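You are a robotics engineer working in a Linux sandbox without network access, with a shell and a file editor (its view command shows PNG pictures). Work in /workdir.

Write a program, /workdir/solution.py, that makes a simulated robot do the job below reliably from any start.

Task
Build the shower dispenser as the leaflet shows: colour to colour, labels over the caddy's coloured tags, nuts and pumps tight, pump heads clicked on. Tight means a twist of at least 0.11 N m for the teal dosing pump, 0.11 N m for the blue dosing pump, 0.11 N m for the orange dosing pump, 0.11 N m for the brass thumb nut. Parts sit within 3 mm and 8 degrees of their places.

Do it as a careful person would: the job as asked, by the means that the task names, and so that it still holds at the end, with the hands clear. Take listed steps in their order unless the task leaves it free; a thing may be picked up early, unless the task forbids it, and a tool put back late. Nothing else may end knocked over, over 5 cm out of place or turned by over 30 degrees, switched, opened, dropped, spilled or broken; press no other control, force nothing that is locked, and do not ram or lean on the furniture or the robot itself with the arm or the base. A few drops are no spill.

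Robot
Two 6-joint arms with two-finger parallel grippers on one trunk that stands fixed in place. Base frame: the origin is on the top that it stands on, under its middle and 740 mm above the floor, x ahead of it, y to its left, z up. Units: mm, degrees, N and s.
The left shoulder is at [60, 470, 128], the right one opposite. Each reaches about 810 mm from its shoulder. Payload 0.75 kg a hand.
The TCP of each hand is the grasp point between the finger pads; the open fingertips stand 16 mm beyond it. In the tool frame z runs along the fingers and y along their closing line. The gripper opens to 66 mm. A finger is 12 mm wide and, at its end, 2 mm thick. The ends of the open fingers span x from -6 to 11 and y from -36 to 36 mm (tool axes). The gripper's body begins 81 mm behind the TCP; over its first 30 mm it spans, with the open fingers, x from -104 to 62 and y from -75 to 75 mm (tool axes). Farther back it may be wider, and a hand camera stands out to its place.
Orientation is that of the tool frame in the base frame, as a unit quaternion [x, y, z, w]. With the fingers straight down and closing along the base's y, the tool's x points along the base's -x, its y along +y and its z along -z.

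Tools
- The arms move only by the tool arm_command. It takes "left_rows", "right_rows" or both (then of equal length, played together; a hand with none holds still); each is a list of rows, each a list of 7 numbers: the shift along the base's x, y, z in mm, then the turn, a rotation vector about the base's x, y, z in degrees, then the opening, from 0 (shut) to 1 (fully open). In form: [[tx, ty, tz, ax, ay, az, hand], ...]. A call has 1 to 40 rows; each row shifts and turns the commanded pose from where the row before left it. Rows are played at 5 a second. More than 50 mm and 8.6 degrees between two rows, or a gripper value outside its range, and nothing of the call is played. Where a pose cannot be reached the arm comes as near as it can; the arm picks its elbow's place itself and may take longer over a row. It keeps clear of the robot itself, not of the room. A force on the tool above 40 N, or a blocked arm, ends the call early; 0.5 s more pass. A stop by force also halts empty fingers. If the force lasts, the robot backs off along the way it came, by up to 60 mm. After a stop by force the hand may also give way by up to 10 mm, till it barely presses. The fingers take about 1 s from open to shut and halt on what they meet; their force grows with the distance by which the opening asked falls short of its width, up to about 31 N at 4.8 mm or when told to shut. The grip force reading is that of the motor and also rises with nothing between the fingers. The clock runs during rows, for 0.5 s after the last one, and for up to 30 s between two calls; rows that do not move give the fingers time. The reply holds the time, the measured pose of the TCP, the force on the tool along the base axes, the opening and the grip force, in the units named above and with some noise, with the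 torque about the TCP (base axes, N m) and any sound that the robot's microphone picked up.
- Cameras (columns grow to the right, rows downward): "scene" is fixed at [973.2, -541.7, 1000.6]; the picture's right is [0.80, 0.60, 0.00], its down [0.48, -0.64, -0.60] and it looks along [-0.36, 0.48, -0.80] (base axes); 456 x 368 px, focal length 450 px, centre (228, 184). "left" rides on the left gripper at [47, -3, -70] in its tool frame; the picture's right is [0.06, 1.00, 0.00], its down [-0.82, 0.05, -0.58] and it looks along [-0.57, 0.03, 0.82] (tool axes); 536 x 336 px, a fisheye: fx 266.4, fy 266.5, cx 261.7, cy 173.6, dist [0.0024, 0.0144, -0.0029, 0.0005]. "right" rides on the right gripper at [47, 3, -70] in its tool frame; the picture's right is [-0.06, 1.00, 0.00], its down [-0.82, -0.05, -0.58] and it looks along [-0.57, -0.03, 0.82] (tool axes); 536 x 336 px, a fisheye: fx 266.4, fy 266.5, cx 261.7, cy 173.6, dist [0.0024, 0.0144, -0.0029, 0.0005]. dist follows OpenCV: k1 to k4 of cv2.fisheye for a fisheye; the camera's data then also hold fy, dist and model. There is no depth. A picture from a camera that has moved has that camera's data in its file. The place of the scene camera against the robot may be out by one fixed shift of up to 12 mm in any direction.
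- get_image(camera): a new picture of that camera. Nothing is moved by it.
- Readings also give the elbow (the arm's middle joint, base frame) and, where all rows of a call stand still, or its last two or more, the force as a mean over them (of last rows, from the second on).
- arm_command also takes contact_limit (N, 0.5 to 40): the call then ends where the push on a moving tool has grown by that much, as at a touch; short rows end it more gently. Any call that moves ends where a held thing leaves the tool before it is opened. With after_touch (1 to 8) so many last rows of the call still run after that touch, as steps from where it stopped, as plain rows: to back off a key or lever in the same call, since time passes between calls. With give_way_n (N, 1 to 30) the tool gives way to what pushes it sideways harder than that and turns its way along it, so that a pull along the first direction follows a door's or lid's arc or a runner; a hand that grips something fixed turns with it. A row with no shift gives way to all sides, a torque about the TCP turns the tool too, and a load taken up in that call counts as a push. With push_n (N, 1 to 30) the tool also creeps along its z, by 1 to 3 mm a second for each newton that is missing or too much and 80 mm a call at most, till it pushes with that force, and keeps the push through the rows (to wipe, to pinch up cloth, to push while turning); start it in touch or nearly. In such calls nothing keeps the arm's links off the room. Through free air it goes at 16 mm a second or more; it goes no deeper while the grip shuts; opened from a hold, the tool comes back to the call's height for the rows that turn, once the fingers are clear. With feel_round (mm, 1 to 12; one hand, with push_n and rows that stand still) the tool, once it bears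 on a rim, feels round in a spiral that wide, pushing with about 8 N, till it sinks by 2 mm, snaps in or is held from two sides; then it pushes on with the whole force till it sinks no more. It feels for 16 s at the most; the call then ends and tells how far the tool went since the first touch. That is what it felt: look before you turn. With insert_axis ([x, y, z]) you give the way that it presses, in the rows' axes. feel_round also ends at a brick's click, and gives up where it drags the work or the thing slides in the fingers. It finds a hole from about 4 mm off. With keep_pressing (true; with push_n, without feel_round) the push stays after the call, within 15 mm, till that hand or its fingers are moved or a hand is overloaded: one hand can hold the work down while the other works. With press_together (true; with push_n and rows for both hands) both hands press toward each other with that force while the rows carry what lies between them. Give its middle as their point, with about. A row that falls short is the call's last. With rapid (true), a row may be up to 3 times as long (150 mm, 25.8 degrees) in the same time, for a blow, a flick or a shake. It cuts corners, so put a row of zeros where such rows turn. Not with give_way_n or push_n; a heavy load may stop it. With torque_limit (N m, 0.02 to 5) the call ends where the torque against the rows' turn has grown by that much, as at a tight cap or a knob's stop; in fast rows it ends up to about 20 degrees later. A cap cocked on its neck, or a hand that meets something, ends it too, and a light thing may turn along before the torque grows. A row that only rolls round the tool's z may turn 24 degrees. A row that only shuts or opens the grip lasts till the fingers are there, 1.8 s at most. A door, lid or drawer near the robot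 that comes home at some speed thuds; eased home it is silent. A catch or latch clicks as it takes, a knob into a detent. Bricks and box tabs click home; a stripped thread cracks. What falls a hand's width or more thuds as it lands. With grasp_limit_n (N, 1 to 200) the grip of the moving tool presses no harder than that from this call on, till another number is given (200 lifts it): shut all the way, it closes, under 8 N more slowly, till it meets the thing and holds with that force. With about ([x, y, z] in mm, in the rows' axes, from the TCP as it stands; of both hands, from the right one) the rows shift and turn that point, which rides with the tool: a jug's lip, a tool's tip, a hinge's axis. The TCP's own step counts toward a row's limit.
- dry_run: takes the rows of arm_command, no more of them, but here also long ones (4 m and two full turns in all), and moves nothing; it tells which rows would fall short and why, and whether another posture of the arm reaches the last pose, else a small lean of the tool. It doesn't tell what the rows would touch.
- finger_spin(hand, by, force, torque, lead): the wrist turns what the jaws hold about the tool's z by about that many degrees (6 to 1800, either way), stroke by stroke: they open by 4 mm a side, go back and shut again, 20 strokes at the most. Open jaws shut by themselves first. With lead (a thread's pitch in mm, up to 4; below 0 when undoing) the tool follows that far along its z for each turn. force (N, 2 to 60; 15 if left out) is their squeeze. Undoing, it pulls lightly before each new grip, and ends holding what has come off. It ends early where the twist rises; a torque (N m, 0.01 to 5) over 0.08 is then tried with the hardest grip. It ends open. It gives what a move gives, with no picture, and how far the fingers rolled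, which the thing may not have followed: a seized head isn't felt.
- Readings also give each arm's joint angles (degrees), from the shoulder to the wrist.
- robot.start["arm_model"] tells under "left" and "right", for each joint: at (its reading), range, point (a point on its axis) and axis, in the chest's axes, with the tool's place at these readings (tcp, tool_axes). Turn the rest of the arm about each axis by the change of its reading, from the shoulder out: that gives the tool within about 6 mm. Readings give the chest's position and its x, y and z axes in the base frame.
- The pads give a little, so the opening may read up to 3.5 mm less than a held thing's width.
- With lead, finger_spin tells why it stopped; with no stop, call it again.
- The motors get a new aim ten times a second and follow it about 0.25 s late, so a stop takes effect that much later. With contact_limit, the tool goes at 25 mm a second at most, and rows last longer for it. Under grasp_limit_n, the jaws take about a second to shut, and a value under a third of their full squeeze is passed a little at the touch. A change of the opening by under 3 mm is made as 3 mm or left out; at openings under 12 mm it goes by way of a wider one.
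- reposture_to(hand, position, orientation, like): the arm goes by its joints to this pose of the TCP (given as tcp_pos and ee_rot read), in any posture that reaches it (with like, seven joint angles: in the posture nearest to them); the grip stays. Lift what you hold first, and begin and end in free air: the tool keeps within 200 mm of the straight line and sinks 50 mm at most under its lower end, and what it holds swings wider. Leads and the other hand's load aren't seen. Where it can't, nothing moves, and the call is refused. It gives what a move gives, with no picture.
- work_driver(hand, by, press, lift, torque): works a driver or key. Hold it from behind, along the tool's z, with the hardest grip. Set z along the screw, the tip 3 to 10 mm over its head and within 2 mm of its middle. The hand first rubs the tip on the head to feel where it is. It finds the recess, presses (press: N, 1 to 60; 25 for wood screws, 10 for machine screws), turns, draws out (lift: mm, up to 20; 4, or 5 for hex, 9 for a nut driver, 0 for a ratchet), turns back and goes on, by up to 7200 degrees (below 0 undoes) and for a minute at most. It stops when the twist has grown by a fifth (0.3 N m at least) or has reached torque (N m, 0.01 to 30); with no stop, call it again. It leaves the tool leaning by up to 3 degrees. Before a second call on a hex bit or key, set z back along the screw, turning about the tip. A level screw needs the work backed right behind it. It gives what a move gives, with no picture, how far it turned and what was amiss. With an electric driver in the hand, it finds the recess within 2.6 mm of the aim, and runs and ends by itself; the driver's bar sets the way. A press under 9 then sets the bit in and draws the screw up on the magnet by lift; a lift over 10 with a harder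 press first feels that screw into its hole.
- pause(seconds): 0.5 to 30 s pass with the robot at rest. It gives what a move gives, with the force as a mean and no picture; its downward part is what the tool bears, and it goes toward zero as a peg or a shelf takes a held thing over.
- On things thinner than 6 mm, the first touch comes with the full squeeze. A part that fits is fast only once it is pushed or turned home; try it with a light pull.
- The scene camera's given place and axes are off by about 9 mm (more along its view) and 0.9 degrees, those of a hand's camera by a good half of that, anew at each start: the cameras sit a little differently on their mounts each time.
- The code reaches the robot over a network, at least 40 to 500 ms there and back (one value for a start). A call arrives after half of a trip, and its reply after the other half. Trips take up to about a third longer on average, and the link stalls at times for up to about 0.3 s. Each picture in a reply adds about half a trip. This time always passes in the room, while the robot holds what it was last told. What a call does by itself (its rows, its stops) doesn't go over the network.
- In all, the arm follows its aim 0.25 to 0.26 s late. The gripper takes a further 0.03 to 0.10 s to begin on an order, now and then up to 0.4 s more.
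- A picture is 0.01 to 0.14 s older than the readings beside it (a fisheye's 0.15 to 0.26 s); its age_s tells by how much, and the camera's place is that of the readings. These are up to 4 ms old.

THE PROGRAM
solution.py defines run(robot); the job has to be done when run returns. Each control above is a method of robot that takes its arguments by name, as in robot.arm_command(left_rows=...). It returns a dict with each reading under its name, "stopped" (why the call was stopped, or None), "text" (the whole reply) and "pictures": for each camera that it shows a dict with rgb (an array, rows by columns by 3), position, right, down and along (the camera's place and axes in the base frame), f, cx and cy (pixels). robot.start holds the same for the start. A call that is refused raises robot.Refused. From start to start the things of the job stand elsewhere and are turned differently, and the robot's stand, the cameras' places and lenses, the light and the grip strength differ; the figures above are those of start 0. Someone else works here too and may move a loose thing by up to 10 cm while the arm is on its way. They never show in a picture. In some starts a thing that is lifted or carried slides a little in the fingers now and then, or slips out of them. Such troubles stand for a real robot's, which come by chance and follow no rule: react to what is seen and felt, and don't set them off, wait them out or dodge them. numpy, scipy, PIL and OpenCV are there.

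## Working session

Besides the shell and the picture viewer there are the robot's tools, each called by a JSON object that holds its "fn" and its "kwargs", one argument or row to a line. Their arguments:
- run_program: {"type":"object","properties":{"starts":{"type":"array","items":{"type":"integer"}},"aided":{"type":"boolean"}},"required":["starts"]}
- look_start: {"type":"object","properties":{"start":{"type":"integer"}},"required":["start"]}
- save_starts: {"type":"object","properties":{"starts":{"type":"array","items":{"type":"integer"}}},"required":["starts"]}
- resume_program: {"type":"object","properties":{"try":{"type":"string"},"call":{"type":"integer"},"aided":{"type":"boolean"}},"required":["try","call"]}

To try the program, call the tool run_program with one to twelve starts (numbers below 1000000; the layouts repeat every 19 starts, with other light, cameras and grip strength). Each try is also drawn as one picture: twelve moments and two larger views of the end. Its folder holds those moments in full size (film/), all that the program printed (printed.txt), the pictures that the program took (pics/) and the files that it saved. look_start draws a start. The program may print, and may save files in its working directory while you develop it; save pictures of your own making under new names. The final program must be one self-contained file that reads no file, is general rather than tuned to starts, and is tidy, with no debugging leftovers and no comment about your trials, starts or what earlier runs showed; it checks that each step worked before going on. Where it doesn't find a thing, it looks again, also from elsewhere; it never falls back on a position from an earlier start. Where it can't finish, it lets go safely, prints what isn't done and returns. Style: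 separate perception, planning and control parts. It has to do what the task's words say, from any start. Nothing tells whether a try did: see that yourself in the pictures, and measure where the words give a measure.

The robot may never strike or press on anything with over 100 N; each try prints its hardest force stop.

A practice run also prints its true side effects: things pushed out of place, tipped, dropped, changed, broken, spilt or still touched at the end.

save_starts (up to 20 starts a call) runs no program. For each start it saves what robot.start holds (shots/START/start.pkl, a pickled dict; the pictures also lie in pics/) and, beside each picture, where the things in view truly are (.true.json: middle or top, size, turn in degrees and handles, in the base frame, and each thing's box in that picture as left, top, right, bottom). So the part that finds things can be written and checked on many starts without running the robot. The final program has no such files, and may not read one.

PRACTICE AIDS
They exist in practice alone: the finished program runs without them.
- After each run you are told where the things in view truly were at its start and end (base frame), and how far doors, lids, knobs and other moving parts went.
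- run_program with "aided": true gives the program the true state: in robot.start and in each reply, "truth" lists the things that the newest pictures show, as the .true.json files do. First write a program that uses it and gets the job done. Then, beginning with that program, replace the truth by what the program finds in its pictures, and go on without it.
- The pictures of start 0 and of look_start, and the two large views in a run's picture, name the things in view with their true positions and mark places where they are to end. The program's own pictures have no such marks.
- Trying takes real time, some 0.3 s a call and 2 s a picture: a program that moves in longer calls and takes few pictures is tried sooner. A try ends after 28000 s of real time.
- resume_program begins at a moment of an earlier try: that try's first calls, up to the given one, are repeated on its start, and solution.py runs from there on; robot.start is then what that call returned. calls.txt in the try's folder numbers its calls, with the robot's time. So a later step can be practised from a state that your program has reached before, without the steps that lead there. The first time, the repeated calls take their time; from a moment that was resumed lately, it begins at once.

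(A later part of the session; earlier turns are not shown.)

```bash
cd /workdir/dev; grep -v stroke ../runs/025_start2/log.txt | cut -c1-220 | sed -n '/CHECKPOINT orange pump t/,$p'; for s in 1 3 6; do grep -n "head" ../runs/025_start$s/log.txt | head -3; done; sed -n '/CHECKPOINT orange pump t/,$p' ../runs/025_start1/log.txt | grep -v stroke | cut -c1-200 | head -60
```

```text
#678 CHECKPOINT orange pump t 1410.50 cpu 85
#678 plan teal pump head 27 inf 20.46 None [500.0 0.0]
#680 seen teal pump head left True [0.3 0.6 -0.6 -0.1 0.0 -0.6] 0.70
#682 arrived [0.7 -0.6 0.7 -0.3 -0.1 -0.0]
#683 gripped [0.6 -0.7 0.7 -0.2 -0.1 0.1] 21.80 23
#688 set down [1.2 -0.7 -0.4 -0.2 -0.1 0.3]
#691 lies [0.7 -1.0 -0.5 -0.2 0.0 0.1] 0.66
#691 plan teal pump head 21 5.95 inf (23 [-0.1 -0.3 -0.9]) None
#694 seen teal pump head right True [0.3 -0.1 -0.4 0.1 -0.0 -0.1] 0.58
#696 arrived [1.1 2.4 -1.7 0.2 -0.2 0.2]
#701 gripped [-0.2 0.4 2.6 0.0 -0.3 0.0] 21.80 23
#703 load True [0.5 -0.3 3.0 -0.7 -0.6 0.0] (4.50 0.59 0.74) 21.80
#703 plan teal pump head 1 0.00 inf (23.30 [-0.1 -0.3 -0.9]) None
#707 lookout [0.0 20.0 0.0] True [0.8 1.1 0.3 0.3 -0.3 0.3] 0.47
#710 settled 0 [-0.0 0.6 1.2 0.3 -0.2 0.1] || true [-65.3   1.6 162. ] yaw 0 tilt 0 caddy [353.0, -32.0] 92.0
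#716 inspect teal pump head 1 True [-66.4 -0.4 152.3] -0.40 0.60 || true [-65.4   0.6 153. ] yaw 0 tilt 1 caddy [353.0, -32.0] 92.0
#720 press right 0 5.50
#727 pushed 18.00 [2.2 4.5 22.9] heard: snap [0.2 -0.6 -6.5 -0.6 0.5 -0.1]
#732 inspect teal pump head 1 True [-67.1 0.6 148.1] 0.23 0.41 || true [-66.4   0.6 147. ] yaw 0 tilt 0 caddy [353.0, -32.0] 92.0
#732 CHECKPOINT teal pump head t 1495.20 cpu 88
#732 plan blue pump head 26 inf 10.40 None [500.0 495.0]
#735 seen blue pump head left True [0.5 0.0 -0.3 0.2 -0.0 -0.2] 0.63
#737 arrived [0.2 0.4 -0.6 0.3 0.0 -0.4]
#738 gripped [-0.1 0.0 -0.6 0.1 0.1 -0.4] 21.80 23
#743 set down [0.0 -1.5 0.0 0.1 0.1 -0.4]
#746 lies [-0.2 -1.9 -0.6 -0.2 0.1 0.8] 0.59
#746 plan blue pump head 73 5.40 inf (23 [-0.2 -0.3 -0.9]) None
#748 seen blue pump head left True [-0.4 0.6 -0.3 0.1 -0.0 -0.1] 0.67
#750 arrived [0.0 -0.5 -0.1 0.0 0.0 -0.4]
#751 gripped [-0.8 -0.9 -1.6 0.0 0.1 -0.3] 21.80 23
#753 plan blue pump head 1 1.81 inf (23.30 [-0.2 -0.3 -0.9]) None
#758 lookout [-17.3 10.0 0.0] True [-1.1 -0.1 0.6 0.2 -0.4 0.0] 0.37
#761 settled 0 [-0.1 -0.2 -1.6 -0.2 -0.0 -0.3] || true [ -0.3   0.3 160. ] yaw -1 tilt 2 caddy [353.0, -32.0] 92.0
#767 inspect blue pump head 1 True [1.9 1.5 154.9] -4.43 0.53 || true [  0.7   0.3 154. ] yaw -1 tilt 2 caddy [353.0, -32.0] 92.0
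#773 press right 0 5.10
#778 pushed 12.00 [-1.4 -2.2 12.6] heard: snap [-0.5 -1.0 -6.4 -0.8 0.5 -0.1]
#783 inspect blue pump head 1 True [-0.4 1.0 148.7] 0.15 0.42 || true [ -0.3   0.3 147. ] yaw -1 tilt 0 caddy [353.0, -32.0] 92.0
#783 CHECKPOINT blue pump head t 1589.80 cpu 91
#783 plan orange pump head 7 inf 9.52 None [500.0 495.0]
#786 seen orange pump head left True [0.3 0.4 -0.1 -0.0 -0.1 0.2] 0.69
#788 arrived [-0.9 -0.9 -1.2 -0.1 0.1 -0.3]
#793 gripped [-0.9 1.3 -2.5 0.7 0.1 -0.1] 21.80 23
#798 set down [-0.2 -0.6 -1.9 0.3 -0.0 0.2]
#801 lies [-0.5 -0.8 -0.8 -0.1 0.1 -0.1] 0.62
#801 plan orange pump head 58 3.29 inf (23 [-0.0 -0.2 -1.0]) None
#803 seen orange pump head left True [-0.1 0.4 -0.5 0.0 0.2 -0.0] 0.67
#805 arrived [-1.1 -1.4 -1.7 -0.2 0.2 -0.2]
#808 gripped [-0.9 0.5 -1.9 0.6 0.3 -0.1] 21.40 23
#810 plan orange pump head 1 0.00 inf (22.90 [0.0 -0.2 -1.0]) None
#815 lookout [-17.3 -10.0 0.0] True [-0.8 -0.6 0.8 0.1 -0.1 0.0] 0.47
#821 settled 3 [0.4 -0.3 -1.3 -0.2 0.2 -0.2] || true [ 65.6  -1.  161. ] yaw 0 tilt 1 caddy [353.0, -32.0] 92.0
#826 inspect orange pump head 1 True [67.9 -1.7 155.7] -3.06 0.41 || true [ 65.6  -1.  155. ] yaw -1 tilt 2 caddy [353.0, -32.0] 92.0
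#834 press left 0 6.80
#841 pushed 18.00 [4.7 -7.9 18.8] heard: snap [-0.0 0.6 -8.0 0.5 0.2 0.1]
#846 inspect orange pump head 1 True [67.2 0.7 147.4] -0.23 0.47 || true [ 66.7  -0.  147. ] yaw -1 tilt 1 caddy [353.0, -32.0] 92.0
#846 CHECKPOINT orange pump head t 1695.60 cpu 94
#846 DONE
#849 end teal bottle || true [-66.    0.3   9. ] yaw 0 tilt 0 caddy [353.0, -32.0] 92.0
#850 end blue bottle || true [0. 0. 9.] yaw -1 tilt 0 caddy [353.0, -32.0] 92.0
#851 end orange bottle || true [66.  -0.3  9. ] yaw -2 tilt 0 caddy [353.0, -32.0] 92.0
#852 end locking bar || true [ -1.  -1. 110.] yaw 0 tilt 0 caddy [353.0, -32.0] 92.0
#853 end teal pump || true [-66.    0.3 116.8] yaw -80 tilt 0 caddy [353.0, -32.0] 92.0
#854 end blue pump || true [  0.    0.  116.8] yaw 178 tilt 0 caddy [353.0, -32.0] 92.0
#855 end orange pump || true [ 66.   -0.3 116.8] yaw -33 tilt 0 caddy [353.0, -32.0] 92.0
#856 end teal pump head || true [-66.4   0.6 147. ] yaw 0 tilt 0 caddy [353.0, -32.0] 92.0
#857 end blue pump head || true [ -0.3   0.3 147. ] yaw -1 tilt 0 caddy [353.0, -32.0] 92.0
#858 end orange pump head || true [ 66.7  -0.  147. ] yaw -1 tilt 1 caddy [353.0, -32.0] 92.0
#859 end first nut || true [-118.     1.1  116. ] yaw 98 tilt 0 caddy [353.0, -32.0] 92.0
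#860 end second nut || true [118.   -1.1 116. ] yaw 77 tilt 0 caddy [353.0, -32.0] 92.0
269:#960 plan teal pump head 24 inf 10.88 None [500.0 135.0]
270:#963 seen teal pump head left True [0.4 -0.1 -0.5 0.0 0.1 0.5] 0.65
276:#979 plan teal pump head 45 7.19 inf (23 [-0.1 -0.5 -0.9]) None
175:#492 end teal pump head || true [515.0, 254.0, 13.0] yaw 90.0 tilt 0
176:#493 end blue pump head || true [535.0, 308.0, 13.0] yaw -40.0 tilt 0
177:#494 end orange pump head || true [517.0, 379.0, 13.0] yaw 126.0 tilt 0
160:#527 end teal pump head || true [515.0, 254.0, 13.0] yaw 90.0 tilt 0
161:#528 end blue pump head || true [501.0, 314.0, 13.0] yaw 143.0 tilt 0
162:#529 end orange pump head || true [536.0, 411.0, 13.0] yaw 90.0 tilt 0
#877 CHECKPOINT orange pump t 2028.30 cpu 103
#877 plan teal pump 132 52.32 32.10 (9 [-0.9 0.0 -0.5]) [450.0 54.0]
#879 seen teal pump left True [0.3 -0.5 -0.6 1.7 0.3 0.4] 0.59
#881 arrived [-1.0 0.5 -0.8 0.5 0.1 -0.5]
#884 gripped [0.3 -0.9 -1.1 -0.0 -0.4 0.9] 29.30 32.40
#889 set down [0.5 -1.6 -1.2 -0.1 -0.0 -0.1]
#893 lies [0.1 -1.3 -1.6 0.5 0.0 0.1] 0.64
#893 plan teal pump 69 18.06 inf (32.40 [-0.8 0.0 -0.6]) None
#896 seen teal pump right True [-0.0 0.5 -0.5 -0.2 0.0 -0.1] 0.64
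#898 arrived [0.8 1.4 1.4 0.1 0.1 -0.1]
#900 gripped [0.3 0.4 0.9 -0.3 0.3 -0.2] 29.90 32.40
#902 plan teal pump 1 11.70 inf (31.40 [-0.8 0.0 -0.6]) None
#906 lookout [0.0 20.0 0.0] True [0.9 -0.1 -0.9 -0.1 0.1 0.0] 0.54
#909 settled 0 [0.1 -0.2 -0.8 -0.1 -0.2 0.2] || true [-67.6  -1.6 222.8] yaw -119 tilt 1 caddy [320.0, -11.0] 81.0
#911 below? 58.99 78.20 [-0.5 -1.2] 2.40
#914 settled 1 [0.5 -0.4 -1.0 0.3 -0.1 -0.2] || true [-66.6  -1.4 135.8] yaw -119 tilt 1 caddy [320.0, -11.0] 81.0
#916 below? -1.17 3.80 [-0.3 0.6] 3.80
#920 inspect teal pump 1 True [-65.8 0.3 122.2] 0.01 0.59 || true [-65.8  -0.3 122.8] yaw -119 tilt 0 caddy [320.0, -11.0] 81.0
#955 last 731.04 0.24
#960 inspect teal pump 1 True [-66.5 -0.3 116.4] -0.00 0.61 || true [-65.8  -0.3 116.8] yaw -120 tilt 0 caddy [320.0, -11.0] 81.0
#960 CHECKPOINT teal pump t 2201.90 cpu 115
#960 plan teal pump head 24 inf 10.88 None [500.0 135.0]
#963 seen teal pump head left True [0.4 -0.1 -0.5 0.0 0.1 0.5] 0.65
#965 arrived [-1.1 -1.8 -0.7 -0.0 0.3 -0.0]
#970 gripped [-0.2 1.6 -2.7 1.0 -0.3 0.1] 21.80 23
#972 load True [-0.2 0.0 -4.1 -0.1 0.0 -2.3] (4.50 0.70 0.77) 21.80
#975 set down [0.4 -0.6 -0.4 0.1 -0.1 -0.6]
#979 lies [-0.5 -0.4 -0.7 -0.0 -0.0 -1.4] 0.56
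#979 plan teal pump head 45 7.19 inf (23 [-0.1 -0.5 -0.9]) None
#981 seen teal pump head left True [0.1 0.5 -0.5 -0.3 0.1 -0.0] 0.67
#983 arrived [-1.8 1.9 -2.3 0.1 0.9 -0.2]
#988 gripped [0.8 -0.1 0.6 -0.2 -0.3 -0.1] 21.80 23
#990 plan teal pump head 1 0.76 inf (23.30 [-0.1 -0.5 -0.9]) None
#995 lookout [-10.0 17.3 0.0] True [-1.3 0.0 0.4 0.2 0.1 0.2] 0.43
#1000 settled 2 [0.1 -0.1 -1.9 -0.1 0.3 0.1] || true [-66.2  -0.2 161. ] yaw 0 tilt 3 caddy [320.0, -11.0] 81.0
#1006 inspect teal pump head 1 True [-64.2 3.1 158.5] -5.19 0.42 || true [-66.   -1.2 154. ] yaw 0 tilt 3 caddy [320.0, -11.0] 81.0
#1009 inspect teal pump head 2 True [-67.7 -0.3 153.4] 1.38 0.37 || true [-66.   -1.2 154. ] yaw 0 tilt 3 caddy [320.0, -11.0] 81.0
#1014 press right 0 7.00
#1021 pushed 18.00 [2.3 3.7 20.8] heard: snap [-0.9 0.3 -7.9 -0.6 0.3 -0.1]
#1026 inspect teal pump head 1 True [-67.3 0.4 147.9] 1.22 0.40 || true [-66.2  -0.2 147. ] yaw 0 tilt 0 caddy [320.0, -11.0] 81.0
#1026 CHECKPOINT teal pump head t 2327.60 cpu 120
#1026 plan blue pump head 47 5.01 inf (23 [-0.1 -0.3 -0.9]) None
#1029 seen blue pump head left True [-2.5 9.1 -0.4 0.0 -0.1 -0.6] 0.51
#1031 arrived [1.9 0.8 0.2 -0.2 0.2 -0.1]
#1033 gripped [-1.0 -0.2 -0.5 -0.4 0.9 0.0] 22.00 23
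#1035 plan blue pump head 1 0.00 inf (23.50 [-0.1 -0.4 -0.9]) None
#1039 lookout [-17.3 10.0 0.0] True [-1.0 -0.1 0.1 0.2 -0.1 0.1] 0.47
#1045 settled 3 [0.5 0.1 1.8 -0.1 -0.2 0.1] || true [ -0.3  -0.9 165. ] yaw 0 tilt 5 caddy [320.0, -11.0] 81.0
#1051 inspect blue pump head 1 False [0.0 0.0 153.0] -0.00 0.08 || true [ -0.6  -5.  138. ] yaw 0 tilt 78 caddy [320.0, -11.0] 81.0
#1054 inspect blue pump head 2 False [0.0 0.0 153.0] -0.00 0.00 || true [ -0.6  -5.  138. ] yaw 0 tilt 78 caddy [320.0, -11.0] 81.0
#1058 inspect blue pump head 3 False [0.0 0.0 153.0] 0.00 0.00 || true [ -0.6  -5.  138. ] yaw 0 tilt 78 caddy [320.0, -11.0] 81.0
#1058 measured False 0.22
#1058 SETBACK the blue pump head is not on the caddy
#1067 relocate blue pump head False 0.29 [675.3 717.5 14.4] [-0.9 0.5 -0.0] || true [ -0.6  -5.  138. ] yaw 0 tilt 78 caddy [320.0, -11.0] 81.0
#1093 relocate blue pump head True 0.00 False False || true [ -0.6  -5.  138. ] yaw 0 tilt 78 caddy [320.0, -11.0] 81.0
#1093 SETBACK the blue pump head cannot be found
#1093 plan orange pump head 16 inf 9.36 None [500.0 495.0]
#1096 seen orange pump head left True [-2.5 8.5 -0.4 -0.1 -0.1 0.5] 0.67
#1098 arrived [-0.7 1.6 -2.5 -0.3 0.4 0.6]
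#1101 gripped [0.3 -1.5 -0.8 0.2 -0.5 -0.3] 21.50 23
```

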